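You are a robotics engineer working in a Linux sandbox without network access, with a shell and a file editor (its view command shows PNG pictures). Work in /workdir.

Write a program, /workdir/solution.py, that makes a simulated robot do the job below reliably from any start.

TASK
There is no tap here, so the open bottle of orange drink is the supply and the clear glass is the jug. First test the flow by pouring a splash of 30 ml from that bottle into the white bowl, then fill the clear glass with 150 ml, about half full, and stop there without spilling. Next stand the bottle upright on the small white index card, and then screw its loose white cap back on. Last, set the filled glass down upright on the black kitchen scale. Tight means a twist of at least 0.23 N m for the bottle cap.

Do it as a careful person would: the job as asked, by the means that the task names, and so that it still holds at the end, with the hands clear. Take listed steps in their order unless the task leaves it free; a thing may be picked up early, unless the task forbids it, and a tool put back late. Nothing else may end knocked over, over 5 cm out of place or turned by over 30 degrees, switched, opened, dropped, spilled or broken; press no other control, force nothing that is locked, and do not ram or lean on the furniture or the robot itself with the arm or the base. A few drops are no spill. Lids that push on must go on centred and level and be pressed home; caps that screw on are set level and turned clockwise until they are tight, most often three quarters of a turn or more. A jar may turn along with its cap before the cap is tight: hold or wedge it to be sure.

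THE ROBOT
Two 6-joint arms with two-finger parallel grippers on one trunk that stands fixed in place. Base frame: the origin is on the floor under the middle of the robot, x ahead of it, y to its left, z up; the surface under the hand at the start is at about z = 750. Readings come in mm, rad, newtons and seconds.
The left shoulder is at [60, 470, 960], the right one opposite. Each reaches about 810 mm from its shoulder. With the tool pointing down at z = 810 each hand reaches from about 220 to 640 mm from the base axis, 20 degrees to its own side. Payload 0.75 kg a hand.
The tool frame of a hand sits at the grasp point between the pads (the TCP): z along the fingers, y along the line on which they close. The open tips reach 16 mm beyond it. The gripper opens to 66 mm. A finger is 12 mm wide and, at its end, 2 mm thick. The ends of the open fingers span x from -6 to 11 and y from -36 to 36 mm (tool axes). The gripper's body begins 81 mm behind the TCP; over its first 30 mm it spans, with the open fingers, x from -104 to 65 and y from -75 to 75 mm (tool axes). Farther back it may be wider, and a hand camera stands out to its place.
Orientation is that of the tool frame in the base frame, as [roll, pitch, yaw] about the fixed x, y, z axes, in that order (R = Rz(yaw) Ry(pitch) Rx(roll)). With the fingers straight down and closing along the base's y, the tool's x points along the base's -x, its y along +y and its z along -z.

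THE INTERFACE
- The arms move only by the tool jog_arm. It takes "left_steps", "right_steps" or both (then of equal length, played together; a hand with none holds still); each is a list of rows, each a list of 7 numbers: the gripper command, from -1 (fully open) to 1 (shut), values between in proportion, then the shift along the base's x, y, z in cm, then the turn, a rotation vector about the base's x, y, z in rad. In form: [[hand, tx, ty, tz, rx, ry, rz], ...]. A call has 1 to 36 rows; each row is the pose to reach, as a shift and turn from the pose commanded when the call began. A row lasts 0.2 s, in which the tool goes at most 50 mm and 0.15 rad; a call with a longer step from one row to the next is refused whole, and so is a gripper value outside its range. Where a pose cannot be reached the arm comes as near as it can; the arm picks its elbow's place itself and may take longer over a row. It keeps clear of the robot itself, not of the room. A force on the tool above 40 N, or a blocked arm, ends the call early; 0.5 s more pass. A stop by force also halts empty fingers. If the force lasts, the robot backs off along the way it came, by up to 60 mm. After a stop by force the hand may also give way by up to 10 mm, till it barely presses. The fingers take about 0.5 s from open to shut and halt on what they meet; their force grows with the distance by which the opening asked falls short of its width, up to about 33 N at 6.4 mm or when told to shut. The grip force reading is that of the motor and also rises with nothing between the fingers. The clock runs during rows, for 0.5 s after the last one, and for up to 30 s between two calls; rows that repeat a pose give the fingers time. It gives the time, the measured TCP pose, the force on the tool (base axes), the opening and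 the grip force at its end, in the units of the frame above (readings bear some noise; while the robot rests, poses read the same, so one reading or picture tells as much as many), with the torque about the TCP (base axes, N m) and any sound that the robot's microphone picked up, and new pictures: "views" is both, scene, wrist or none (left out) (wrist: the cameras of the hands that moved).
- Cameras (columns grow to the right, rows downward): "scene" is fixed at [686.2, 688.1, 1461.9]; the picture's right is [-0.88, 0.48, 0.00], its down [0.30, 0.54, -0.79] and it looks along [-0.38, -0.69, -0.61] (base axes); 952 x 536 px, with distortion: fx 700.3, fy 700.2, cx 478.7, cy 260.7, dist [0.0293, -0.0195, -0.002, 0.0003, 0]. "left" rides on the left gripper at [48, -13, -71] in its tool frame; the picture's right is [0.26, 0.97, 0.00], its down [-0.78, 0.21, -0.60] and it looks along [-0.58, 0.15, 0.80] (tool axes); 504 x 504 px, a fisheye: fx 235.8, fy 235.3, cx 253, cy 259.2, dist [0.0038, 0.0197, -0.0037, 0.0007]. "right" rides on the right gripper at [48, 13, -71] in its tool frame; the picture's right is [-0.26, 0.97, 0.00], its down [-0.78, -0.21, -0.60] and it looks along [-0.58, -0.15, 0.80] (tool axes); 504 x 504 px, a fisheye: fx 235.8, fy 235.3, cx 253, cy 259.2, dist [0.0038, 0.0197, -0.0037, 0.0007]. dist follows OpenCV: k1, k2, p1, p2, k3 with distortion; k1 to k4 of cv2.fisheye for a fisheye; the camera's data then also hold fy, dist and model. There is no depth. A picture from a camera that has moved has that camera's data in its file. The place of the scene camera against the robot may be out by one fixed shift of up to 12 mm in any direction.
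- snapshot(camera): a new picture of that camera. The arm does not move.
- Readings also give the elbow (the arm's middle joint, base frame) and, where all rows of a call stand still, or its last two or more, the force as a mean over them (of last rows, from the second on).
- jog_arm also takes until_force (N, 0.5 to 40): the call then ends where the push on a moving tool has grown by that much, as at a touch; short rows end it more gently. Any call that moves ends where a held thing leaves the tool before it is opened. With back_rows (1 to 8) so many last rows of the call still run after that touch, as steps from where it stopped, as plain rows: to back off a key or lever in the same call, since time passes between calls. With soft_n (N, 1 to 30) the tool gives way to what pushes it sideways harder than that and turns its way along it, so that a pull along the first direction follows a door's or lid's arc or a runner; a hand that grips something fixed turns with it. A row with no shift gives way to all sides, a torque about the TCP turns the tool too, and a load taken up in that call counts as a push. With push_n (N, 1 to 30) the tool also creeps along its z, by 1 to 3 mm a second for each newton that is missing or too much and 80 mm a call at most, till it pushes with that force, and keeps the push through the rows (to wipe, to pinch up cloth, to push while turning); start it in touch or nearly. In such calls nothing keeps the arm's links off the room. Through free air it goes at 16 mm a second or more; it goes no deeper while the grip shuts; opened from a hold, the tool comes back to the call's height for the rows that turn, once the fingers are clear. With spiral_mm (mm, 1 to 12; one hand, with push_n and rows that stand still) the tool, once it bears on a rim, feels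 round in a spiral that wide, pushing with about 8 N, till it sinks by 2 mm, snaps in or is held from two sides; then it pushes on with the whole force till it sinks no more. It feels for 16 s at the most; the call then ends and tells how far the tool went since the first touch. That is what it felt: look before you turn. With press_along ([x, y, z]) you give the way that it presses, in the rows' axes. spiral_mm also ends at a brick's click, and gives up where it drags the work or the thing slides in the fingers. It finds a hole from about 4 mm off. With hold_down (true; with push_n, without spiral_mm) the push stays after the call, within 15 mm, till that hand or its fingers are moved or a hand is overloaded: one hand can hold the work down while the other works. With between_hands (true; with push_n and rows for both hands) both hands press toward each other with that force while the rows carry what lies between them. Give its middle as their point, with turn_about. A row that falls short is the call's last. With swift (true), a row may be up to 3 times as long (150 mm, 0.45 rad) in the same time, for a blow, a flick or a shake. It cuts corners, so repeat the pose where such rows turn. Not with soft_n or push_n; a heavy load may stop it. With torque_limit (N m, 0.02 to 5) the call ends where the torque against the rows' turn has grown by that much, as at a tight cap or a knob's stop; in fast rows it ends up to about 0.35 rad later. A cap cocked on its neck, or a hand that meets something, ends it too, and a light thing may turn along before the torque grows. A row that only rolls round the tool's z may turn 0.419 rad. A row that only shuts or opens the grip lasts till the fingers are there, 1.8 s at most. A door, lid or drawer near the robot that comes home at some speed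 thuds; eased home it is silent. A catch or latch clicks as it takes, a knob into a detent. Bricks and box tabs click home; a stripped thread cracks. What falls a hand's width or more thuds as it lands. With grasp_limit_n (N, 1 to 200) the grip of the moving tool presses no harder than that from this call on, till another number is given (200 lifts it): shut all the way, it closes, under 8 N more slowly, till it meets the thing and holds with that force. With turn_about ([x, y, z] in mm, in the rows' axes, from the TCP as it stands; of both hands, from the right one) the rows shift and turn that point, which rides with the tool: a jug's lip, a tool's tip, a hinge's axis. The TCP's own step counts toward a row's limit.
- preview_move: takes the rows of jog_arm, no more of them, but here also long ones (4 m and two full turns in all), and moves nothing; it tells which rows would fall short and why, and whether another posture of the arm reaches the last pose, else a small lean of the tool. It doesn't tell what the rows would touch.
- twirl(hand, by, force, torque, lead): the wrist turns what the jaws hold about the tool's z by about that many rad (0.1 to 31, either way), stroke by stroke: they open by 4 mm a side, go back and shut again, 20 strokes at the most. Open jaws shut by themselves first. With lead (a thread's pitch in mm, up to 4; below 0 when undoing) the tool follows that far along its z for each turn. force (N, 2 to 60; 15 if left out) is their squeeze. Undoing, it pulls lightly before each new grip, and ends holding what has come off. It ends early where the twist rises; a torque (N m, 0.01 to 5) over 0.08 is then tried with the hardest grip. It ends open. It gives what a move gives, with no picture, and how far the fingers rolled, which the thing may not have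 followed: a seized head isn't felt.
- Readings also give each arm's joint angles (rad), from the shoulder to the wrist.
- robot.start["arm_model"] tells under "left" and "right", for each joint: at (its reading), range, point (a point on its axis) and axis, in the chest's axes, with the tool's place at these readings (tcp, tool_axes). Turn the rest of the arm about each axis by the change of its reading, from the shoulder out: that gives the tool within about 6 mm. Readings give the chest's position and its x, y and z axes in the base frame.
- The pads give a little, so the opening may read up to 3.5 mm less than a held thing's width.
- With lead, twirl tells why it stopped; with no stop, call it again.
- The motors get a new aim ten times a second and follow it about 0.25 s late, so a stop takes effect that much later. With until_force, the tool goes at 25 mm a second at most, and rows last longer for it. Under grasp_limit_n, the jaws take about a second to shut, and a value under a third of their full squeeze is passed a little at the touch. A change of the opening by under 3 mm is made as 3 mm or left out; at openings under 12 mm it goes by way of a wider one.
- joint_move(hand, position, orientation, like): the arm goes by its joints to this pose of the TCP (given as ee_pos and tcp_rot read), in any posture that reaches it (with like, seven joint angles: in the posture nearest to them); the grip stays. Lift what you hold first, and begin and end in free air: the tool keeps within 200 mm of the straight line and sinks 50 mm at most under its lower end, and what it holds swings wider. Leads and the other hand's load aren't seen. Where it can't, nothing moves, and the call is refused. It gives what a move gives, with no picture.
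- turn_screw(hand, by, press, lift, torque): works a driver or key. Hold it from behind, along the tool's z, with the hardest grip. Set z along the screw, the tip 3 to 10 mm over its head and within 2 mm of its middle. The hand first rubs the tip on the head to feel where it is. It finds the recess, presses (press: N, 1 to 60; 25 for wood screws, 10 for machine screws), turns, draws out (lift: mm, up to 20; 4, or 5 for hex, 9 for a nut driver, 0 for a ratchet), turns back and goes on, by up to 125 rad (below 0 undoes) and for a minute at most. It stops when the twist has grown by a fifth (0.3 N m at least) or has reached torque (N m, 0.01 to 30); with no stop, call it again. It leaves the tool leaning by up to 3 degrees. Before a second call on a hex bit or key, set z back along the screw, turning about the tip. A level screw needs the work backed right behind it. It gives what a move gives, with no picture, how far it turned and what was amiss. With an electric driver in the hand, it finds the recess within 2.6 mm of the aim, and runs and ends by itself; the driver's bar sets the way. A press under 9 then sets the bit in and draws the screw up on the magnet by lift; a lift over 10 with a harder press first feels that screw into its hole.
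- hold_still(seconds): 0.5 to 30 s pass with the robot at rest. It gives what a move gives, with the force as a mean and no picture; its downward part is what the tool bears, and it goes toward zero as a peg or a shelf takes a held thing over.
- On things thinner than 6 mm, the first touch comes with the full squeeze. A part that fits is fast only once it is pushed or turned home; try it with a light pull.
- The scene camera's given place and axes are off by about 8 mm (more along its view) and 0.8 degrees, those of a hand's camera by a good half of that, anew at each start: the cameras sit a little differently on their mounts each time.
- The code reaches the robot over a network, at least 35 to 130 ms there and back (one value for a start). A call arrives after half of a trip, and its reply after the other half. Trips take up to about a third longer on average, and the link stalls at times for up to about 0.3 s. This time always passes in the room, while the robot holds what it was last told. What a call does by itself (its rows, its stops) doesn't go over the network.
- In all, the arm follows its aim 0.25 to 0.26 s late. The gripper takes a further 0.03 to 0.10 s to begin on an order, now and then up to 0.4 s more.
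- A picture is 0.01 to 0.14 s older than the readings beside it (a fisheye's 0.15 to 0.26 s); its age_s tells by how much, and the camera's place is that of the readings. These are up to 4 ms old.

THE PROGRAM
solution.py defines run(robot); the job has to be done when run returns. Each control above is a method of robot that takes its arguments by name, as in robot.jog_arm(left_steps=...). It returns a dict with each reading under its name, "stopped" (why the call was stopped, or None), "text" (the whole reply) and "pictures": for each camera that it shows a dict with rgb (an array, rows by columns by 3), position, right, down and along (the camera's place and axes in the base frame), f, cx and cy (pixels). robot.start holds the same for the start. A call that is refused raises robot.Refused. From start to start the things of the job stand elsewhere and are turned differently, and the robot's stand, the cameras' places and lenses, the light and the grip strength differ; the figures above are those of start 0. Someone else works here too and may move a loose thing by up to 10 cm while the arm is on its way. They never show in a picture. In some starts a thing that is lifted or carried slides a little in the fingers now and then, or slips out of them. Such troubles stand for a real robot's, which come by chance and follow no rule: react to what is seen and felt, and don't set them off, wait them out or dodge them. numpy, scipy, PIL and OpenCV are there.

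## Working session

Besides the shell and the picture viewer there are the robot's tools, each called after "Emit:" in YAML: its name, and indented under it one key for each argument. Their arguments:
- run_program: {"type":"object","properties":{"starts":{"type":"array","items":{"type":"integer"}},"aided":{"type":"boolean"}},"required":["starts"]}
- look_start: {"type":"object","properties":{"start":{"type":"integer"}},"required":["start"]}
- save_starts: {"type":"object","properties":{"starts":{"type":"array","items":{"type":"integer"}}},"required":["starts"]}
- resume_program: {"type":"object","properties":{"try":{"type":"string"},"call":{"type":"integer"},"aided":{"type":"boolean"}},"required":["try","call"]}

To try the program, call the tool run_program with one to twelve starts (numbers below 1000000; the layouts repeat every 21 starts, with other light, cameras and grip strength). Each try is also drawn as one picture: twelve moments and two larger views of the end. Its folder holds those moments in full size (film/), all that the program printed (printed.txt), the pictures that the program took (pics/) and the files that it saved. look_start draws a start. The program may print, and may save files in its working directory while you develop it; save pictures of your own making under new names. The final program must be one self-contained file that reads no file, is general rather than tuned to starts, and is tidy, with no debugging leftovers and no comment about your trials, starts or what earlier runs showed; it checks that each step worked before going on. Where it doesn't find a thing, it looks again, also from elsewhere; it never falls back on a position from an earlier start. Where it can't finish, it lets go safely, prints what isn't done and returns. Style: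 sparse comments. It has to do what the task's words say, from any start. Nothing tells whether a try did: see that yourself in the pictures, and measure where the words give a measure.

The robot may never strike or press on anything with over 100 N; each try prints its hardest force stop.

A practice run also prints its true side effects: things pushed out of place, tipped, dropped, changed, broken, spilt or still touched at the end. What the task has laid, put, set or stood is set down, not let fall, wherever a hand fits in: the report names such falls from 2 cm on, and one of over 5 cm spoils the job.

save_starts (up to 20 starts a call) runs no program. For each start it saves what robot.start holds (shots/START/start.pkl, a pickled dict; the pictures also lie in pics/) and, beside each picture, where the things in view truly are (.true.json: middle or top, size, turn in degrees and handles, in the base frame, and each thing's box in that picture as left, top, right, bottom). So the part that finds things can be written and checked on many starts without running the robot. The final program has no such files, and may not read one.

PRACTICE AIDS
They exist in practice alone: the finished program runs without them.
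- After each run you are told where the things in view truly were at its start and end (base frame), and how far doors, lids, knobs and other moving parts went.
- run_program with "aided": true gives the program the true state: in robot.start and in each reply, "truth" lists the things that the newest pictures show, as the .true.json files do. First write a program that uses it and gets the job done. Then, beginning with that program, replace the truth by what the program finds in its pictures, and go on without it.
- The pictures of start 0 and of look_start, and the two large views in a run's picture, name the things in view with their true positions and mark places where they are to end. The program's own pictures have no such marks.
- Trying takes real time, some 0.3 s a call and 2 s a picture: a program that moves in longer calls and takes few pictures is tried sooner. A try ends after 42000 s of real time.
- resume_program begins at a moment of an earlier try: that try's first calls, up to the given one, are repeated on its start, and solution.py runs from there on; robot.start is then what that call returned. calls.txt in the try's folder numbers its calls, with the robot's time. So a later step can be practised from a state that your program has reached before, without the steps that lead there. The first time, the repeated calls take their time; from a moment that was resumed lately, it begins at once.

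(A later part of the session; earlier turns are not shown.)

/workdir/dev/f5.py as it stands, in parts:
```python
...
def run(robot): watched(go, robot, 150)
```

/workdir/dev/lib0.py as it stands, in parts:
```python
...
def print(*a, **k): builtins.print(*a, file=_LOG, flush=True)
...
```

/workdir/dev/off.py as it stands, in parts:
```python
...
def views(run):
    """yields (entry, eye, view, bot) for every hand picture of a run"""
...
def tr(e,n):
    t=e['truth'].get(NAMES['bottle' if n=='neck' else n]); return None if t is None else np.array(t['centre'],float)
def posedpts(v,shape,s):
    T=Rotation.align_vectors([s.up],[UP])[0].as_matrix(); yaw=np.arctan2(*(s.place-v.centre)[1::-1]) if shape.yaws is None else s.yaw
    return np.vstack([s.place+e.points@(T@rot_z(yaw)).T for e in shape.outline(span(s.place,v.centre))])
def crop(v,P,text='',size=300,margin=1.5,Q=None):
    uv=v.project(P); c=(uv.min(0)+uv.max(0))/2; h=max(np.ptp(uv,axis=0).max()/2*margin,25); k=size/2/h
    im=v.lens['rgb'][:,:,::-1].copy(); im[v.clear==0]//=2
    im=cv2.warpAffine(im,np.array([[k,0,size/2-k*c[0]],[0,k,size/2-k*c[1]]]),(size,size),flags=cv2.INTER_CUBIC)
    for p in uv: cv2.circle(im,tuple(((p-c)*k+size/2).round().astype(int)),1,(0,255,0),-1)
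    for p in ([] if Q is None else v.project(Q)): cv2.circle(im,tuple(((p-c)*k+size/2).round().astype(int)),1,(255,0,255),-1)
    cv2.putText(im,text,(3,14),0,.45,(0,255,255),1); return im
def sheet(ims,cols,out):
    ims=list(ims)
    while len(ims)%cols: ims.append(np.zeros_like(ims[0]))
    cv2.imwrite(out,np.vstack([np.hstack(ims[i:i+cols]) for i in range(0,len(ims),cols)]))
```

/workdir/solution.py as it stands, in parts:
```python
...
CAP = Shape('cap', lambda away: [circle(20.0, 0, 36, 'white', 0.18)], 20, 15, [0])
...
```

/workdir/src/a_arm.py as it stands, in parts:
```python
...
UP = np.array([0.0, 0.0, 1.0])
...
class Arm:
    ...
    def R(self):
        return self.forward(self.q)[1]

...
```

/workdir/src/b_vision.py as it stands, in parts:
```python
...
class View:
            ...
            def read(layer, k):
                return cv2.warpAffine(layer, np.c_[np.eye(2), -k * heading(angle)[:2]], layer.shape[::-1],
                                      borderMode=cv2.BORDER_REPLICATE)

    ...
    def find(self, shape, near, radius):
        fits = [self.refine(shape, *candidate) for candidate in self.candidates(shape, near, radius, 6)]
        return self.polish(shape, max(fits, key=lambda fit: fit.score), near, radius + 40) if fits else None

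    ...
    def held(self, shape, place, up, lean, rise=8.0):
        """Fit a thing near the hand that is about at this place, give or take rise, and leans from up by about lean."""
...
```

```bash
cd /workdir; for f in dev/build.py dev/harness.py dev/log.py dev/f5.py dev/fake.py dev/fakepour.py dev/off.py dev/sheet.py dev/trace2.py; do echo "#### $f"; cat $f; done; echo
```

```text
#### dev/build.py
import sys,glob
parts=sorted(glob.glob('/workdir/src/*.py'))
s='\n\n'.join(open(f).read() for f in parts)
if len(sys.argv)>1: s+=open('/workdir/dev/harness.py').read()+''.join(open(f).read() for f in sys.argv[1:])
compile(s,'solution.py','exec'); open('/workdir/solution.py','w').write(s); print(len(s.split('\n')),'lines')
#### dev/harness.py


# ---- dev harness
import builtins, pickle, signal, time, traceback
_LOG = open('log.txt', 'w'); CALLS = []; TRUTH = {}; T0 = time.time(); TAG = ['']
def log(*a): builtins.print(*[np.round(x, 1) if isinstance(x, np.ndarray) else round(x, 2) if isinstance(x, float) else x for x in a], file=_LOG, flush=True)
def _truth(r):
    for t in r.get('truth') or []:
        if t['centre'][0] < 720 or t['name'] not in ('sports drink bottle', 'bottle cap'): TRUTH[t['name']] = t
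_call = Bot.call
def _logged(self, control, **a):
    r = _call(self, control, **a); _truth(r)
    e = {k: v for k, v in self.state.items() if k not in ('pictures', 'text', 'arm_model', 'truth')}
    e.update(control=control, wall=time.time() - T0, tag=TAG[0], truth={k: dict(v) for k, v in TRUTH.items()}, aim={x.name: x.aim.copy() for x in (self.left, self.right)},
             args={k: v for k, v in a.items() if 'steps' not in k}, stopped=r.get('stopped'),
             pictures={c: {k: (cv2.imencode('.png', v)[1] if k == 'rgb' else v) for k, v in p.items()} for c, p in (r.get('pictures') or {}).items()})
    pickle.dump(e, _DUMP); _DUMP.flush()
    if r.get('stopped'): log('STOP', self.state['t'], TAG[0], r['stopped'][:110])
    return r
_DUMP = open('calls.pkl', 'wb'); Bot.call = _logged
NAMES = dict(bottle='sports drink bottle', cap='bottle cap', card='index card', bowl='cereal bowl', glass='tumbler', scale='kitchen scale')
def true(n): return np.array(TRUTH[NAMES[n]]['centre'], float)
def told(*ns): return ' '.join(f"{n}{[int(v) for v in t['centre']]}y{t['yaw']:.0f}t{t.get('tilt')}".replace(' ', '') for n in ns for t in [TRUTH.get(NAMES[n])] if t)
def show(arm, tag, *ns): log(tag, arm.bot.state['t'], arm.name[0], arm.p, 'F', np.round(arm.read('ft_force')).astype(int).tolist(), 'Tz', float(arm.read('wrist_torque') @ arm.R[:, 2]), 'g', arm.opening, told(*ns))
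def shot(bot, cam, tag): TAG[0] = tag; r = bot.call('snapshot', camera=cam); TAG[0] = ''; return r
class Watchdog(BaseException): pass
def _alarm(*a): raise Watchdog()
def watched(fn, robot, minutes):
    pickle.dump({k: v for k, v in robot.start.items()}, open('start.pkl', 'wb'))
    signal.signal(signal.SIGALRM, _alarm); signal.alarm(int(minutes * 60)); _truth(robot.start)
    try: fn(robot)
    except BaseException: log(traceback.format_exc()[-900:]); builtins.print('ended by exception')
    log('real minutes', (time.time() - T0) / 60)
#### dev/log.py

def _wrap(cls, name):
    f = getattr(cls, name)
    def g(self, *a, **k):
        old = TAG[0]; TAG[0] = name
        try: return f(self, *a, **k)
        finally: TAG[0] = old
    setattr(cls, name, g)
for _n in ('survey', 'take_bottle', 'hoist_bottle', 'put_back', 'stand_bottle', 'onto_card', 'take_cap', 'hold_bottle', 'seat_cap', 'tighten_cap', 'take_glass', 'onto_scale', 'weigh_glass', 'pour', 'aim_pour'):
    if hasattr(Job, _n): _wrap(Job, _n)
_find = View.find
def _lfind(self, shape, near, radius):
    s = _find(self, shape, near, radius)
    log('  find', TAG[0], shape.name, *(['none'] if s is None else [s.score, s.level, 'up', np.degrees(s.up[:2]), 'd', span(s.level, near)]))
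    return s
View.find = _lfind
_held = View.held
def _lheld(self, shape, place, up, lean, *a):
    s = _held(self, shape, place, up, lean, *a); R = self.R
    log('  held', TAG[0], shape.name, s.score, 'at', R.T @ (s.place - self.tcp), 'axis', np.degrees(R.T @ s.up))
    return s
View.held = _lheld
_view = Eye.view
def _lview(self, picture):
    v = _view(self, picture); v.R = self.arm.R; return v
Eye.view = _lview
for _n in ('set_opening', 'lower', 'stretch', 'hoist', 'pick_up'):
    def _mk(name, f):
        def g(self, *a, **k):
            r = f(self, *a, **k); show(self, f'{name}{[round(float(x)) for x in a if isinstance(x, (int, float))]} {r if name == "lower" else ""}', *WATCH); return r
        return g
    setattr(Arm, _n, _mk(_n, getattr(Arm, _n)))
WATCH = ['bottle']

_on = Job.over_neck
def _lon(self, R):
    z = _on(self, R); log('  ring z', z, 'cap z', self.hold.place[2], 'true', true('cap') - true('bottle') - [0, 0, 77.5]); return z
Job.over_neck = _lon
_oc = Job.on_card
def _loc(self, view):
    s = _oc(self, view); log('  on_card', s, self.place['bottle'] - self.place['card'], 'true', true('bottle') - true('card')); return s
Job.on_card = _loc
_send = Arm.send
def _lsend(self, aims, **o):
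    R0 = self.R; r = _send(self, aims, **o)
    if 'spiral_mm' in o: log('  spiral', self.bot.state['text'][-400:].replace('\n', ' | '))
    if 'torque_limit' in o: show(self, f'stroke {-rotvec(self.R @ R0.T)[2]:.2f} Tv {self.read("wrist_torque")[2]}', 'bottle', 'cap', 'card')
    if r and 'would meet' in r: log('SHORT', TAG[0], r)
    return r
Arm.send = _lsend
#### dev/f5.py
def weigh(j):
    L, Rr, hold = j.left, j.right, j.hold; TAG[0] = 'weigh'; S = true('scale'); hold.inspect()
    R = hold.upright(j.side_on(L, at(S, 950))[1]); L.line(at(S - R @ hold.point, j.CARRY), R)
    yaw = Rr.bearing(S) + 0.25; Rr.travel(Rr.inverse(at(S - heading(yaw) * 170, 930), tool(yaw, 0.8)))
    z = hold.origin[0][2] + 18 + hold.slide; L.held_width = None; L.line(at(L.p, z + 14), step=14); L.lower(z - 35); load = L.load; L.release(46)
    L.send([L.aim] * 5); shot(j.bot, 'right', 'WEIGH'); TAG[0] = 'weigh'
    yaw += 0.55; Rr.line(at(S - heading(yaw) * 190, 930), tool(yaw, 0.8), within=12); shot(j.bot, 'right', 'WEIGH2'); TAG[0] = 'weigh'; Rr.park()
    for k in range(4):
        seen = hold.eye.look().held(BOTTLE, hold.place, L.R @ hold.axis, 0.08) if not k else hold.eye.look().find(BOTTLE._replace(height=205), hold.place, 40)
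        L.line(seen.place + UP * 1.5 - 9 * L.R[:, 2], step=6, within=2); p0 = L.p
        L.set_opening(0); hold.point = np.array([-2., 0, 9]); L.held_width, L.load = 34.8, load
        try: L.pick_up(42); break
        except Lost: L.release(); L.line(p0 - 40 * L.R[:, 2]); hold.point = np.array([-2., 0, 49])
    L.line(at(L.p, j.CARRY), step=15); hold.inspect()
def _gauged(cls):
    f = cls.__call__
    def g(self):
        old = TAG[0]; TAG[0] = 'G' + cls.__name__[0]; v = f(self); TAG[0] = old; sp = JOB[0].sp; t = TRUTH[NAMES['bottle']]
        log('  gauge', cls.__name__[0], len(NCALL), sp.arm.bot.state['t'], 'ml', float(v), 'tilt', np.degrees(sp.tilt), t['tilt'], 'unseen', sp.unseen, 'place', sp.place, 'g', sp.arm.opening, 'wall', round(time.time() - T0)); return v
    cls.__call__ = g
_gauged(BowlGauge); _gauged(GlassGauge); JOB = []; NCALL = []
_c2 = Bot.call
def _c3(self, control, **a): NCALL.append(0); return _c2(self, control, **a)
Bot.call = _c3
_pi = Job.pour_into
def _lpi(self, sp, *order):
    self.sp = sp; TAG[0] = 'pour'
    if sp.shape is BOWL and not NW: NW.append(1); weigh(self); TAG[0] = 'pour'
    _pi(self, sp, *order); log('POURED', sp.shape.name, told('bottle', 'bowl', 'glass')); shot(self.bot, 'scene', 'poured'); TAG[0] = 'pour'
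    sp.sweep(0, (90, 90)); weigh(self); TAG[0] = 'pour'
    if sp.shape is GLASS: self.left.line(*sp.pose(0, 90), within=10)
Job.pour_into = _lpi; NW = []
_on2 = Job.off_neck
def _lon2(self):
    d = _on2(self); log('  off_neck', d, 'true', true('bottle') - true('cap') + [0, 0, 77.5], told('cap')); return d
Job.off_neck = _lon2
def go(robot):
    j = Job(robot); L, Rr = j.left, j.right; JOB[:] = [j]; NW.clear()
    Rr.park(); j.pour(); log(told(*NAMES))
    j.survey([CARD, CAP], [Rr, L])
    j.stand_bottle(); log('STOOD', told('bottle', 'card'), 'spot', j.spot_on_card() - j.place['card'], 'miss', true('bottle') - true('card') - j.spot_on_card() + j.place['card'], 'L', span(true('bottle'), L.shoulder), 'to_left', j.to_left)
    WATCH[:] = ['bottle', 'cap']
    j.cap_bottle(); log('CAPPED', told('bottle', 'cap', 'card'))
    WATCH[:] = ['glass']
    j.survey([SCALE], [L, Rr]); j.weigh_glass(); shot(j.bot, 'left', 'WEIGH'); log('WEIGHED', told('glass', 'scale')); L.park()
def run(robot): watched(go, robot, 150)
#### dev/fake.py
# perfect stand-in (kinematics + fake vision) for offline checks; run from tmp/
exec(open('/workdir/solution.py').read())
import json,glob,sys
def things(n):
    out={}
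    for m in (n,(n+21)%42):
      for f in glob.glob(f'/workdir/shots/{m}/pics/*.true.json'):
        for t in json.load(open(f))['things']:
            if t['centre'][0]<720: out.setdefault(t['name'],t)
    return out
HALF=dict(bottle=85,cap=7.5,card=1,bowl=34,glass=46,scale=9)
class Fake:
    Refused=KeyError
    def __init__(s,n):
        s.start=pickle.load(open(f'/workdir/shots/{n}/start.pkl','rb')); T=things(n); b=Bot(s); s.arms=dict(left=b.left,right=b.right)
        s.top={k:np.array(T[v]['centre'],float)+UP*HALF[k] for k,v in NAMES.items()}; s.yaw={k:np.radians(T[v]['yaw']) for k,v in NAMES.items()}; s.ax={k:UP for k in NAMES}
        s.q={h:a.q for h,a in s.arms.items()}; s.cmd={h:a.forward(a.q)[:2] for h,a in s.arms.items()}; s.t=0; s.w=dict(left=66.,right=66.); s.att={}; s.turn=0; s.worst={}; s.start['truth']=s.rep()['truth']; s.said=set()
    def rep(s,stop=None):
        r={'t':s.t,'stopped':stop,'text':'','truth':[dict(name=v,centre=(s.top[k]-s.ax[k]*HALF[k]).tolist(),yaw=np.degrees(s.yaw[k]),tilt=0,foot_top_z=0) for k,v in NAMES.items()]}
        for h,q in s.q.items(): r.update({f'{h}_joint angles':np.insert(q,2,0),f'{h}_grip_width':s.w[h]})
        return r
    def say(s,*a):
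        if a[:3] not in s.said: s.said.add(a[:3]); print('  !!',*a,[f.name for f in traceback.extract_stack() if f.name not in ('g','say','to','jog_arm','call','_logged','send','_lsend','follow','<module>','go','carry')])
    def to(s,h,p,R):
        a=s.arms[h]; q=a.inverse(p,R)+[0,.025,.006,0,.003,0]; q=q+a.yielding(q,a.load); p,R,_=a.forward(q)
        if h in s.att:
            k,pt,ax=s.att[h]; c=p+R@pt
            floor={'bottle':937+18*(span(c,s.top['scale'])<80),'glass':842+18*(span(c,s.top['scale'])<80),'cap':s.top['bottle'][2]+24.5 if span(c,s.top['bottle'])<20 else 765}[k]
            if c[2]<floor and (R@ax)[2]>.9: q=a.inverse(p+UP*(floor-c[2]),R); p,R,_=a.forward(q)
            s.top[k],s.ax[k]=p+R@pt,R@ax
            if k=='bottle':
                for o,r,z in (('glass',40,842),('bowl',75,818),('scale',120,768)):
                    for d in range(0,190,20):
                        c=s.top[k]-s.ax[k]*d; rr=18 if d<10 else 36; e=s.ax[k][2]
                        if span(c,s.top[o])<r+rr and c[2]-rr*np.sqrt(max(1-e*e,0))-7*e<z+3 and (o!='scale' or TAG[0] not in ('put_back','take_bottle','onto_card','weigh')): s.say(TAG[0],'bottle near',o,c.round())
        if np.abs(q-s.q[h]).max()>.6 or np.any(q<a.LOW-.05) or np.any(q>a.HIGH+.05) or a.reach(p,R)>(596 if h=='left' and p[1]<0 else 570): s.say(TAG[0],h,'range',q.round(2),np.abs(q-s.q[h]).max().round(2),round(a.reach(p,R)))
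        s.q[h]=q; held=s.att.get(h,[0])[0]
        gaps=[a.room(p,R,s.top[k],r,z) for k,r,z in (('bottle',36,905),('glass',40,842),('bowl',75,818)) if k!=held and not (k=='glass' and 'glass' in TAG[0] or k=='glass' and TAG[0]=='onto_scale' or k=='bottle' and h=='left' and span(p,s.top[k])<70)]
        o=s.arms['left' if h=='right' else 'right']; po,Ro,_=o.forward(s.q[o.name]); gaps.append((np.linalg.norm((p+a.BALLS@R.T)[:,None]-(po+a.BALLS@Ro.T),axis=2)-a.RADII[:,None]-a.RADII).min())
        s.worst[TAG[0]]=min(s.worst.get(TAG[0],999),*gaps)
    def grip(s,h,g):
        p,R,_=s.arms[h].forward(s.q[h]); w=33*(1-g)
        for k,width,near in (('cap',40,np.linalg.norm(s.top['cap']-p)<20),('bottle',34.8,np.linalg.norm(s.top['bottle']-p)<14),('cone',52,np.linalg.norm(s.top['bottle']-p)<45 and h=='left'),('glass',2,abs(span(s.top['glass'],p)-38)<10 and p[2]<s.top['glass'][2])):
            if h in s.att: k=s.att[h][0]; width=s.w[h]; near=True
            if near and w<width:
                s.w[h]=width
                if h not in s.att and k!='cone': s.att[h]=k,R.T@(s.top[k]-p),R.T@s.ax[k]
                return
        s.w[h]=w; s.att.pop(h,None)
    def joint_move(s,hand,position,orientation,like): s.cmd[hand]=np.array(position),Rotation.from_euler('xyz',orientation).as_matrix(); s.to(hand,*s.cmd[hand]); return s.rep()
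    def jog_arm(s,**a):
        for h in s.q:
            p0,R0=s.cmd[h]
            for r in a.get(h+'_steps',[]):
                s.grip(h,r[0]); last=s.cmd[h][1]; s.cmd[h]=p0+10*np.array(r[1:4]),rot(r[4:])@R0; s.to(h,*s.cmd[h]); s.t+=.2
                if 'torque_limit' in a:
                    s.turn-=rotvec(s.cmd[h][1]@last.T)[2]
                    if s.turn>4.5: s.cmd[h]=s.arms[h].forward(s.q[h])[:2]; return s.rep('torque')
        s.t+=.5; return s.rep()
    def snapshot(s,camera): return s.rep()
    def hold_still(s,seconds): s.t+=seconds; return s.rep()
class FV:
    def hide(s,*a): return s
    def find(s,shape,*a): k='bottle' if shape.name=='neck' else shape.name; return Seen(F.top[k].copy(),F.ax[k].copy(),F.yaw[k],.95,F.top[k].copy())
    refine=polish=held=find
    def cap_height(s,*a): return F.top['cap'][2]-F.top['bottle'][2],2
Eye.look=lambda s:FV()
import os
if os.path.exists('/workdir/dev/fakepour.py'): exec(open('/workdir/dev/fakepour.py').read())
for n in map(int,sys.argv[1:]):
    F=Fake(n); TRUTH.clear(); _truth(F.start)
    try: go(F)
    except Exception: print(traceback.format_exc()[-700:])
    print(n,round(F.t),{k:round(v) for k,v in F.worst.items() if v<14})
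#### dev/fakepour.py
# weir model for the stand-in
FV.tcp=property(lambda s:np.zeros(3)); FV.centre=np.zeros(3)
class W: pass
def _flow(s,dt):
    if not hasattr(s,'ml'): s.ml=dict(bowl=0.,glass=0.); s.hist=[(0,dict(s.ml))]
    th=np.degrees(np.arccos(np.clip(s.ax['bottle'][2],-1,1)))
    for _ in range(10):
        ex=(th-ONSET)*24-sum(s.ml.values()); k='bowl' if span(s.top['bottle'],s.top['bowl'])<60 else 'glass'
        s.ml[k]+=0.0044*max(ex,0)**2*dt/10
    s.clock=getattr(s,'clock',0)+dt; s.hist.append((s.clock,dict(s.ml)))
_jog=Fake.jog_arm
def _j(s,**a):
    _flow(s,.3); s.t+=.3; key=[k for k in a if 'steps' in k][0]; r=None
    if key=='left_steps' and s.ax['bottle'][2]<.5:
        p0,R0=s.cmd['left']
        for row in a[key]: s.cmd['left']=p0,R0; _jog(s,left_steps=[row]); s.t-=.5; _flow(s,.2)
        s.t+=.5; _flow(s,.5); return s.rep()
    return _jog(s,**a)
Fake.jog_arm=_j; ONSET=79
def _seen(k): return [m for t,m in F.hist if t<=F.clock-.45][-1][k]+np.random.randn()*.4
BowlGauge.__call__=lambda s:_seen('bowl'); GlassGauge.__call__=lambda s:_seen('glass'); GlassGauge.redness=lambda s:0
def _tr(s): s.unseen=0
Spout.track=_tr
_go=go
def go(r): _go(r); print({k:round(v,1) for k,v in F.ml.items()},'wet s',round(sum(b[0]-a[0] for a,b in zip(F.hist,F.hist[1:]) if a[1]!=b[1])),end=' ')
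#### dev/off.py
import sys,pickle,json,glob,numpy as np,cv2
sys.path.insert(0,'/workdir/dev')
exec('\n\n'.join(open(f).read() for f in sorted(glob.glob('/workdir/src/*.py'))))
NAMES = dict(bottle='sports drink bottle', cap='bottle cap', card='index card', bowl='cereal bowl', glass='tumbler', scale='kitchen scale')
class Fake:
    Refused=KeyError
    def __init__(s,n): s.start=pickle.load(open(f'/workdir/shots/{n}/start.pkl','rb'))
def layout(n):
    out={}
    for m in (n,(n+21)%42):
      for f in glob.glob(f'/workdir/shots/{m}/pics/*.true.json'):
        for t in json.load(open(f))['things']:
            for k,v in NAMES.items():
                if t['name']==v and t['centre'][0]<720: out.setdefault(k,np.array(t['centre']+[np.radians(t['yaw'])]))
    return out
def calls(run):
    out=[]
    with open(f'/workdir/runs/{run}/calls.pkl','rb') as f:
        for _ in range(100000):
            try: out.append(pickle.load(f))
            except Exception: break
    return out
def decoded(p): return {**p,'rgb':cv2.imdecode(p['rgb'],1)}
SH=dict(bottle=BOTTLE,bowl=BOWL,glass=GLASS,cap=CAP,card=CARD,scale=SCALE)
np.set_printoptions(linewidth=200,suppress=True,precision=2)
def views(run):
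    """yields (entry, eye, view, bot) for every hand picture of a run"""
    f=Fake.__new__(Fake); n=int(run.split('start')[-1]); import os
    f.start=pickle.load(open(f'/workdir/runs/{run}/start.pkl' if os.path.exists(f'/workdir/runs/{run}/start.pkl') else f'/workdir/shots/{n}/start.pkl','rb'))
    b=Bot(f); eyes={a.name:Eye(a) for a in (b.left,b.right)}
    for i,e in enumerate(calls(run)):
        b.state.update(e); e['i']=i
        for h,p in e['pictures'].items():
            if h in eyes: yield e,eyes[h],eyes[h].view(decoded(p)),b
def tr(e,n):
    t=e['truth'].get(NAMES['bottle' if n=='neck' else n]); return None if t is None else np.array(t['centre'],float)
def posedpts(v,shape,s):
    T=Rotation.align_vectors([s.up],[UP])[0].as_matrix(); yaw=np.arctan2(*(s.place-v.centre)[1::-1]) if shape.yaws is None else s.yaw
    return np.vstack([s.place+e.points@(T@rot_z(yaw)).T for e in shape.outline(span(s.place,v.centre))])
def crop(v,P,text='',size=300,margin=1.5,Q=None):
    uv=v.project(P); c=(uv.min(0)+uv.max(0))/2; h=max(np.ptp(uv,axis=0).max()/2*margin,25); k=size/2/h
    im=v.lens['rgb'][:,:,::-1].copy(); im[v.clear==0]//=2
    im=cv2.warpAffine(im,np.array([[k,0,size/2-k*c[0]],[0,k,size/2-k*c[1]]]),(size,size),flags=cv2.INTER_CUBIC)
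    for p in uv: cv2.circle(im,tuple(((p-c)*k+size/2).round().astype(int)),1,(0,255,0),-1)
    for p in ([] if Q is None else v.project(Q)): cv2.circle(im,tuple(((p-c)*k+size/2).round().astype(int)),1,(255,0,255),-1)
    cv2.putText(im,text,(3,14),0,.45,(0,255,255),1); return im
def sheet(ims,cols,out):
    ims=list(ims)
    while len(ims)%cols: ims.append(np.zeros_like(ims[0]))
    cv2.imwrite(out,np.vstack([np.hstack(ims[i:i+cols]) for i in range(0,len(ims),cols)]))
#### dev/sheet.py
# usage: sheet.py out scale cols run:tag,tag ...   (tag '*' = all)
exec(open('/workdir/dev/off.py').read())
out,sc,cols=sys.argv[1],float(sys.argv[2]),int(sys.argv[3]); ims=[]
for a in sys.argv[4:]:
    pat,tags=a.split(':')
    for run in sorted(glob.glob('/workdir/runs/'+pat),key=lambda s:int(s.split('start')[-1])):
        run=run.split('/')[-1]
        for i,e in enumerate(calls(run)):
            for c,p in e['pictures'].items():
                if tags=='*' or e['tag'] in tags.split(',') or str(i) in tags.split(','):
                    im=decoded(p)['rgb'][:,:,::-1]; im=cv2.resize(im,(int(504*sc),int(504*sc)),interpolation=cv2.INTER_AREA if sc<1 else cv2.INTER_CUBIC)
                    cv2.putText(im,f"{run.split('start')[-1]} {e['tag']} #{i}",(3,14),0,.5,(0,255,255),1); ims.append(im)
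while len(ims)%cols: ims.append(np.zeros_like(ims[0]))
cv2.imwrite(out,np.vstack([np.hstack(ims[i:i+cols]) for i in range(0,len(ims),cols)]))
#### dev/trace2.py
# usage: trace2.py run hand first last [thing]
exec(open('/workdir/dev/off.py').read())
run,h=sys.argv[1:3]; f=Fake.__new__(Fake); f.start=pickle.load(open(f'/workdir/runs/{run}/start.pkl','rb')); b=Bot(f); a=getattr(b,h); C=calls(run)
np.set_printoptions(precision=1)
for i,e in list(enumerate(C))[int(sys.argv[3]):int(sys.argv[4]) or None]:
    b.state.update(e)
    if e['control']=='snapshot': continue
    t=[e['truth'].get(NAMES[n]) for n in sys.argv[5:]]
    print(i,e['tag'][:8],'%.1f'%e['t'],a.p,'r%.0f'%a.reach(a.p,a.R),'q',(1000*a.q[1:3]).round().astype(int),'F',a.read('ft_force').round().astype(int),'T',(100*a.read('wrist_torque')).round().astype(int),'g',a.opening,e[h+'_grip_force'],(e['stopped'] or '')[:60],*[f"{[int(v) for v in x['centre']]} y{x['yaw']:.0f} t{x.get('tilt')}" for x in t if x])
```

```bash
cd /workdir; ls runs | tail -22; for r in runs/021*; do echo "== $r"; grep -nE "ring z|^lower|off_neck|stroke|CAPPED|Trouble|STOOD" $r/log.txt | grep -vE "^[0-9]+:lower.* l \[" | sed -e 's/F \[[^]]*\]//' | cut -c1-190 | tail -16; done 2>&1 | head -130
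```

```text
019_start24
019_start25
019_start33
019_start7
020_start32
020_start36
020_start41
020_start43
020_start45
020_start46
020_start49
020_start54
021_start1
021_start25
021_start32
021_start36
021_start41
021_start43
021_start45
021_start49
021_start54
021_start56
== runs/021_start1
128:    raise Trouble(f'the {spout.shape.name} was not filled')
129:<run_path>.Trouble: the bowl was not filled
== runs/021_start25
162:lower[901] True 470.8 r [ 525.5 -196.2  940.1]  Tz 0.13 g 35.4 bottle[533,-189,855]y-15t1
167:STOOD bottle[533,-187,854]y-15t0 card[545,-216,751]y93t0 spot [-5.7 27.7  0. ] miss [ -6.3   1.3 103. ] L 809.69 to_left [-15.8 -20.1   0. ]
183:  ring z 938.7 cap z 978.62 true [ 0.  -4.  38.5]
184:lower[954, 3] True 561.5 r [ 529.4 -196.   980.7]  Tz -0.01 g 39.6 bottle[529,-194,856]y-15t4 cap[530,-197,966]y-125t2
189:  off_neck [-1.2 -2.3  0. ] true [ -1.    3.  -32.5] cap[530,-197,966]y-125t2
190:lower[955, 3] True 576.0 r [ 525.3 -199.   969.7]  Tz -0.02 g 39.6 bottle[530,-198,855]y-16t2 cap[527,-200,956]y-125t2
195:stroke 1.41 Tv 0.16 596.3 r [ 522.3 -198.8  968.9]  Tz 0.15 g 39.7 bottle[530,-201,855]y-16t3 cap[525,-200,955]y154t3 card[545,-216,752]y93t2
199:stroke 1.42 Tv 0.05 617.4 r [ 522.9 -199.   969.2]  Tz 0.28 g 40.1 bottle[530,-201,855]y-15t3 cap[525,-199,954]y71t3 card[545,-216,752]y93t1
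203:stroke 1.41 Tv 0.25 637.5 r [ 522.1 -199.   967.5]  Tz 0.17 g 40.1 bottle[530,-202,856]y-16t3 cap[526,-199,953]y-12t4 card[545,-217,751]y93t0
208:stroke 0.84 Tv -0.04 654.1 r [ 536.3 -218.8  964.4]  Tz 0.04 g 39.7 bottle[537,-218,854]y-40t0 cap[537,-218,951]y-59t0 card[545,-217,751]y93t0
235:    j.cap_bottle(); log('CAPPED', told('bottle', 'cap', 'card'))
249:    raise Trouble('the cap did not get tight')
250:<run_path>.Trouble: the cap did not get tight
== runs/021_start32
163:lower[908] True 450.9 r [ 546.2 -182.3  944.4]  Tz 0.09 g 34.4 bottle[547,-166,854]y168t0
168:STOOD bottle[547,-165,854]y168t0 card[553,-183,751]y-96t0 spot [-1.1 19.4  0. ] miss [ -4.9  -1.4 103. ] L 800.31 to_left [-5.  19.7  0. ]
183:  ring z 935.74 cap z 969.96 true [ 4.  -1.  34.5]
184:lower[948, 3] True 538.5 r [ 553.4 -166.5  978.4]  Tz -0.08 g 39.9 bottle[550,-163,854]y168t0 cap[558,-162,964]y-119t0
189:  off_neck [-4.8 -1.1  0. ] true [ -8.   -1.  -32.5] cap[558,-162,964]y-119t0
== runs/021_start36
198:    raise Trouble(f'the {shape.name} could not be approached')
199:<run_path>.Trouble: the bottle could not be approached
== runs/021_start41
172:lower[915] True 427.5 r [ 456.7 -246.8  951.8]  Tz -0.01 g 34.4 bottle[454,-240,854]y-19t0
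191:lower[916] True 488.7 r [ 458.5 -245.8  951.7]  Tz -0.04 g 34.8 bottle[454,-240,856]y-17t3
196:STOOD bottle[449,-239,854]y-17t0 card[473,-246,751]y152t0 spot [-10.6   9.6   0. ] miss [-13.4  -2.6 103. ] L 808.66 to_left [ 1.8 29.8  0. ]
222:    z = _on(self, R); log('  ring z', z, 'cap z', self.hold.place[2], 'true', true('cap') - true('bottle') - [0, 0, 77.5]); return z
227:    raise Trouble(f'the {self.name} arm was stopped: {stopped}')
228:<run_path>.Trouble: the right arm was stopped: stopped in row 3 (right hand): the force on the tool passed its limit at 40 N (the readings are from after the stop); the commanded pose is
== runs/021_start43
80:    raise Trouble(f'the {self.shape.name} was not found')
81:<run_path>.Trouble: the bowl was not found
== runs/021_start45
43:    raise Trouble(f'the left arm was stopped: {stopped}')
44:<run_path>.Trouble: the left arm was stopped: row 1 (row 1: the arm would meet the robot's body; short by 22.0 mm and 0.087 rad)
== runs/021_start49
152:lower[918] True 438.5 r [ 520.2 -109.8  956.8]  Tz 0.07 g 34.6 bottle[531,-134,855]y20t2
157:STOOD bottle[529,-132,854]y20t0 card[532,-135,751]y3t0 spot [0. 0. 0.] miss [ -3.   3. 103.] L 762.99 to_left [  9.9 -25.2   0. ]
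174:  ring z 937.99 cap z 979.67 true [ 5.   0.  39.5]
175:lower[954, 3] True 515.7 r [ 531.3 -123.7  981.4]  Tz -0.01 g 39.7 bottle[529,-131,854]y20t0 cap[538,-130,967]y-110t9
180:  off_neck [-6.2 -1.5  0. ] true [ -9.   -1.  -35.5] cap[538,-130,967]y-110t9
181:lower[955, 3] True 526.8 r [ 524.6 -127.6  980.2]  Tz 0.07 g 39.7 bottle[529,-131,854]y21t0 cap[531,-134,966]y-113t8
186:  off_neck [1.4 2.  0. ] true [ -2.    3.  -35.5] cap[531,-134,967]y-113t8
187:lower[953, 3] True 537.5 r [ 523.9 -122.6  971.3]  Tz -0.03 g 39.7 bottle[530,-130,854]y22t0 cap[531,-130,957]y-112t7
196:stroke 1.28 Tv 0.36 577.7 r [ 527.  -121.   967.8]  Tz -0.21 g 39.9 bottle[531,-130,854]y23t1 cap[531,-129,954]y178t1 card[533,-135,751]y3t0
200:stroke 1.27 Tv 0.39 597.8 r [ 528.  -120.1  970.3]  Tz -0.25 g 39.9 bottle[532,-130,855]y23t1 cap[533,-128,954]y108t1 card[533,-135,751]y3t0
== runs/021_start54
120:    raise Trouble(f'the {spout.shape.name} was not filled')
121:<run_path>.Trouble: the bowl was not filled
== runs/021_start56
145:lower[911] True 414.0 r [ 456.  -168.5  948.1]  Tz -0.02 g 35.8 bottle[471,-194,855]y-105t1
150:STOOD bottle[472,-192,854]y-105t0 card[476,-197,751]y-62t0 spot [0. 0. 0.] miss [ -4.   5. 103.] L 779.68 to_left [32.2 -4.   0. ]
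166:  ring z 942.97 cap z 982.78 true [ 2.   1.  43.5]
167:lower[958, 3] True 511.9 r [ 479.2 -187.2  976.6]  Tz 0.01 g 40.0 bottle[475,-190,855]y-104t2 cap[478,-189,964]y-100t3
172:  off_neck [-0.2 -0.5  0. ] true [ -3.   -1.  -31.5] cap[478,-189,964]y-100t3
173:lower[950, 3] True 520.7 r [ 479.2 -188.5  976.8]  Tz 0.03 g 40.0 bottle[475,-190,855]y-104t2 cap[478,-190,964]y-100t3
178:  off_neck [0.6 0.2 0. ] true [ -3.    0.  -31.5] cap[478,-190,964]y-100t3
179:lower[950, 3] True 530.7 r [ 478.4 -188.9  977.7]  Tz 0.02 g 40.0 bottle[475,-191,855]y-104t1 cap[478,-191,965]y-100t2
184:  off_neck [1.1 1.2 0. ] true [ -3.    0.  -32.5] cap[478,-191,965]y-100t2
185:lower[952, 3] True 542.5 r [ 477.8 -187.   968.5]  Tz 0.01 g 40.0 bottle[474,-189,855]y-104t2 cap[478,-189,956]y-99t2
190:stroke 1.37 Tv 0.13 562.5 r [ 479.3 -186.6  966. ]  Tz -0.17 g 39.9 bottle[475,-189,855]y-103t2 cap[478,-189,955]y-178t2 card[476,-197,751]y-63t0
194:stroke 1.38 Tv 0.08 581.4 r [ 479.1 -186.3  965.6]  Tz -0.14 g 39.9 bottle[475,-188,855]y-103t2 cap[479,-188,954]y102t3 card[476,-196,751]y-63t0
198:stroke 1.39 Tv 0.16 601.6 r [ 481.2 -185.3  963.9]  Tz -0.16 g 39.7 bottle[475,-189,855]y-103t2 cap[478,-189,953]y22t2 card[476,-196,751]y-63t0
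202:stroke 1.35 Tv 0.75 622.6 r [ 480.  -186.   964.2]  Tz -0.67 g 40.0 bottle[480,-183,856]y-139t3 cap[479,-188,953]y-45t3 card[476,-196,751]y-63t0
208:stroke 1.34 Tv 0.91 647.5 r [ 468.8 -184.3  953.9]  Tz -0.78 g 39.2 bottle[469,-186,854]y-148t0 cap[469,-186,952]y-54t0 card[476,-196,751]y-63t0
```

```bash
cd /workdir; cat dev/t37.py; timeout 500 python3 dev/t37.py full 2>&1 | tail -12
```

```text
exec(open('/workdir/dev/off.py').read())
from multiprocessing import Pool
def load(name):
    out=[]
    for s,i,tag,h,g,T,d in pickle.load(open(f'/workdir/tmp/{name}.pkl','rb')):
        if g<38 or (g<45 and tag=='seat_cap' and d['centre'][2]<1075) or tag=='stand_bottle': continue
        v=View(d['lens'],d['centre'],d['axes'],d['tcp']); v.clear=d['clear']; out.append((s,i,tag,h,T,v))
    return out
def outline(away,z=-49.5,r=35):
    return [circle(19.4,0,40,'white',0.08,4.0),circle(r,z,28,'any',0.13),
            flanks(35,-78,-54,away,4,'any',0.13),flanks(35,-99,-87,away,4,'drink',0.12),flanks(35,-175,-150,away,5,'drink',0.12)]
NEW=BOTTLE
def one(k):
    s,i,tag,h,T,v=D[k]; f=v.find(SHAPE,T+[8,-8,0],45); return f and tuple(f)
if __name__=='__main__':
    D=load(sys.argv[1]); SHAPE=NEW
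    with Pool(2) as P: F=[f and Seen(*f) for f in P.map(one,range(len(D)))]
    pickle.dump([f and tuple(f) for f in F],open(f'/workdir/tmp/{sys.argv[1]}_fit.pkl','wb'))
    print(len(F),np.percentile([f.score for f in F if f],[0,5,25,50,75]))
    if len(sys.argv)>2: print(' '.join(f'{s}#{i}{h[0]}:{f.score:.2f}({e[0]:.0f},{e[1]:.0f},{e[2]:.0f})' for (s,i,tag,h,T,v),f in zip(D,F) if f for e in [f.level-T]))
    order=np.argsort([f.score if f else 0 for f in F])
    sheet([crop(D[k][5],posedpts(D[k][5],NEW,F[k]),f'{D[k][0]} #{D[k][1]} {F[k].score:.2f}',310,1.3) for k in list(order[:9])+list(order[-3:]) if F[k]],6,'/workdir/view/f3.png')
101 [0.66 0.74 0.79 0.82 0.84]
```

```bash
cd /workdir; timeout 250 python3 dev/t37.py half 2>&1 | tail -3
cat > dev/t49.py <<'E'
exec(open('/workdir/dev/off.py').read())
from multiprocessing import Pool
ON=CAP._replace(height=210)
def one(run):
    out=[]; ims=[]
    for e,eye,v,b in views(run):
        if e['tag']=='tighten_cap' and eye.arm.name=='right':
            a=eye.arm; near=a.p+a.R@[5,0,10]-UP*12
            f=v.find(ON,near,25); h=v.held(CAP,near,UP,0.02)
            T=tr(e,'cap')+UP*7.5
            out.append(f"{run[4:]}#{e['i']} find {f.score:.2f} {(f.level-T).round(0)} up{np.degrees(f.up[:2]).round(0)} held {h.score:.2f} {(h.place-f.place).round(1)}" if f else f'{run} none')
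            if f: ims.append(crop(v,posedpts(v,ON,f),f"{run[9:]} {e['i']} {f.score:.2f}",250,2.2))
    return out,ims
if __name__=='__main__':
    runs=[r.split('/')[-1] for r in sorted(glob.glob('/workdir/runs/02[01]_*'))]
    with Pool(2) as P: R=P.map(one,runs)
    for o,_ in R:
        for l in o[:7]: print(l)
    sheet([im for _,ims in R for im in ims[:3]][:24],6,'/workdir/view/f3.png')
E
timeout 320 python3 dev/t49.py
```

```text
79 [0.49 0.7  0.75 0.79 0.81]
start41#214 find 0.87 [ 0. -6.  0.] up[ 2. -0.] held 0.87 [-0.  -0.1  0.2]
start41#222 find 0.88 [ 1. -6. -0.] up[1. 0.] held 0.87 [-0.  -0.1  0.1]
start41#229 find 0.87 [ 0. -6.  0.] up[1. 0.] held 0.88 [-0.1 -0.   0.1]
start41#237 find 0.87 [ 0. -6.  1.] up[ 1. -0.] held 0.87 [-0.  -0.1  0.2]
start41#245 find 0.90 [ 0. -6.  0.] up[1. 0.] held 0.88 [-0.  -0.   0.1]
start43#188 find 0.54 [ -3. -10.  11.] up[ 1. -4.] held 0.69 [ 5.  10.  -7.9]
start43#196 find 0.92 [ 2. -4.  2.] up[ 2. -5.] held 0.97 [-0.2 -0.6  0.9]
start43#206 find 0.91 [ 1. -3.  2.] up[ 1. -4.] held 0.94 [-0.  -1.   1.9]
start43#213 find 0.96 [-0. -3.  2.] up[-0. -3.] held 0.97 [-0.  -0.3  0.6]
start43#220 find 0.96 [-1. -3.  2.] up[-0. -3.] held 0.96 [-0.  -0.3  0.7]
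start43#227 find 0.98 [-1. -3.  1.] up[-1. -3.] held 0.98 [-0.  -0.3  0.5]
start43#234 find 0.98 [-1. -2.  1.] up[-1. -2.] held 0.98 [-0.  -0.2  0.5]
start54#197 find 0.93 [-2. -4.  1.] up[ 2. -3.] held 0.91 [-0.1 -0.2  0.4]
start54#207 find 0.92 [-3. -3.  2.] up[ 1. -1.] held 0.91 [-0.1 -0.2  0.5]
start54#218 find 0.93 [-3. -4.  2.] up[ 2. -2.] held 0.94 [-0.1 -0.1  0.2]
start54#226 find 0.93 [-3. -3.  2.] up[ 1. -2.] held 0.93 [-0.1 -0.3  0.8]
start54#236 find 0.85 [-2. -2.  1.] up[ 1. -2.] held 0.86 [-0.2 -0.2  0.4]
start54#248 find 0.72 [-3. -3.  1.] up[ 2. -3.] held 0.57 [-3.  -1.2  5.1]
start25#523 find 1.00 [-5. -0. -1.] up[-3. -1.] held 1.00 [-0.2  0.   0.2]
start25#525 find 0.96 [-0. -3.  1.] up[-2. -2.] held 0.97 [-0.  -0.4  0.4]
start25#532 find 0.98 [-0. -3.  1.] up[-3. -1.] held 0.99 [ 0.  -0.3  0.3]
start25#540 find 0.98 [-0. -2.  2.] up[-3. -1.] held 0.99 [ 0.  -0.2  0.2]
start25#547 find 0.98 [-0. -2.  2.] up[-3. -0.] held 0.99 [ 0.  -0.1  0.1]
start25#562 find 0.72 [ 1. -2.  1.] up[-1. -1.] held 0.42 [-11.9  26.1   3.7]
start25#569 find 0.41 [ 9. 65.  8.] up[-0. -2.] held 0.43 [ 13.4 -16.5  -3.4]
start49#506 find 0.93 [-3.  9.  0.] up[-3.  5.] held 1.00 [-0.  -0.1  0.1]
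start49#508 find 0.96 [ -7.   3. -13.] up[-1.  5.] held 1.00 [ 0.1  0.7 -0.3]
start49#515 find 0.94 [-1.  9.  0.] up[-3.  5.] held 1.00 [ 0. -0.  0.]
start49#518 find 0.96 [ -7.   2. -14.] up[-1.  5.] held 1.00 [ 0.2  1.  -0.6]
start49#526 find 0.96 [ -8.   3. -14.] up[-1.  5.] held 1.00 [ 0.2  0.6 -0.2]
start49#533 find 0.96 [ -9.   3. -13.] up[-1.  5.] held 1.00 [ 0.1  0.5 -0.2]
start56#503 find 0.99 [-1.  2.  1.] up[-1.  3.] held 1.00 [-0.2 -0.1  0.2]
start56#505 find 0.99 [ 1. -3. -6.] up[1. 3.] held 1.00 [ 0.1  0.4 -0.5]
start56#513 find 0.99 [ 1. -4. -6.] up[1. 3.] held 1.00 [ 0.1  0.6 -0.8]
start56#520 find 0.99 [ 1. -2. -6.] up[1. 3.] held 1.00 [ 0.1  0.5 -0.5]
start56#528 find 0.99 [ 2. -4. -5.] up[1. 3.] held 1.00 [ 0.1  0.7 -0.8]
start56#540 find 0.97 [ 1. -4. -5.] up[-1.  2.] held 0.99 [ 0.1  0.6 -0.6]
```

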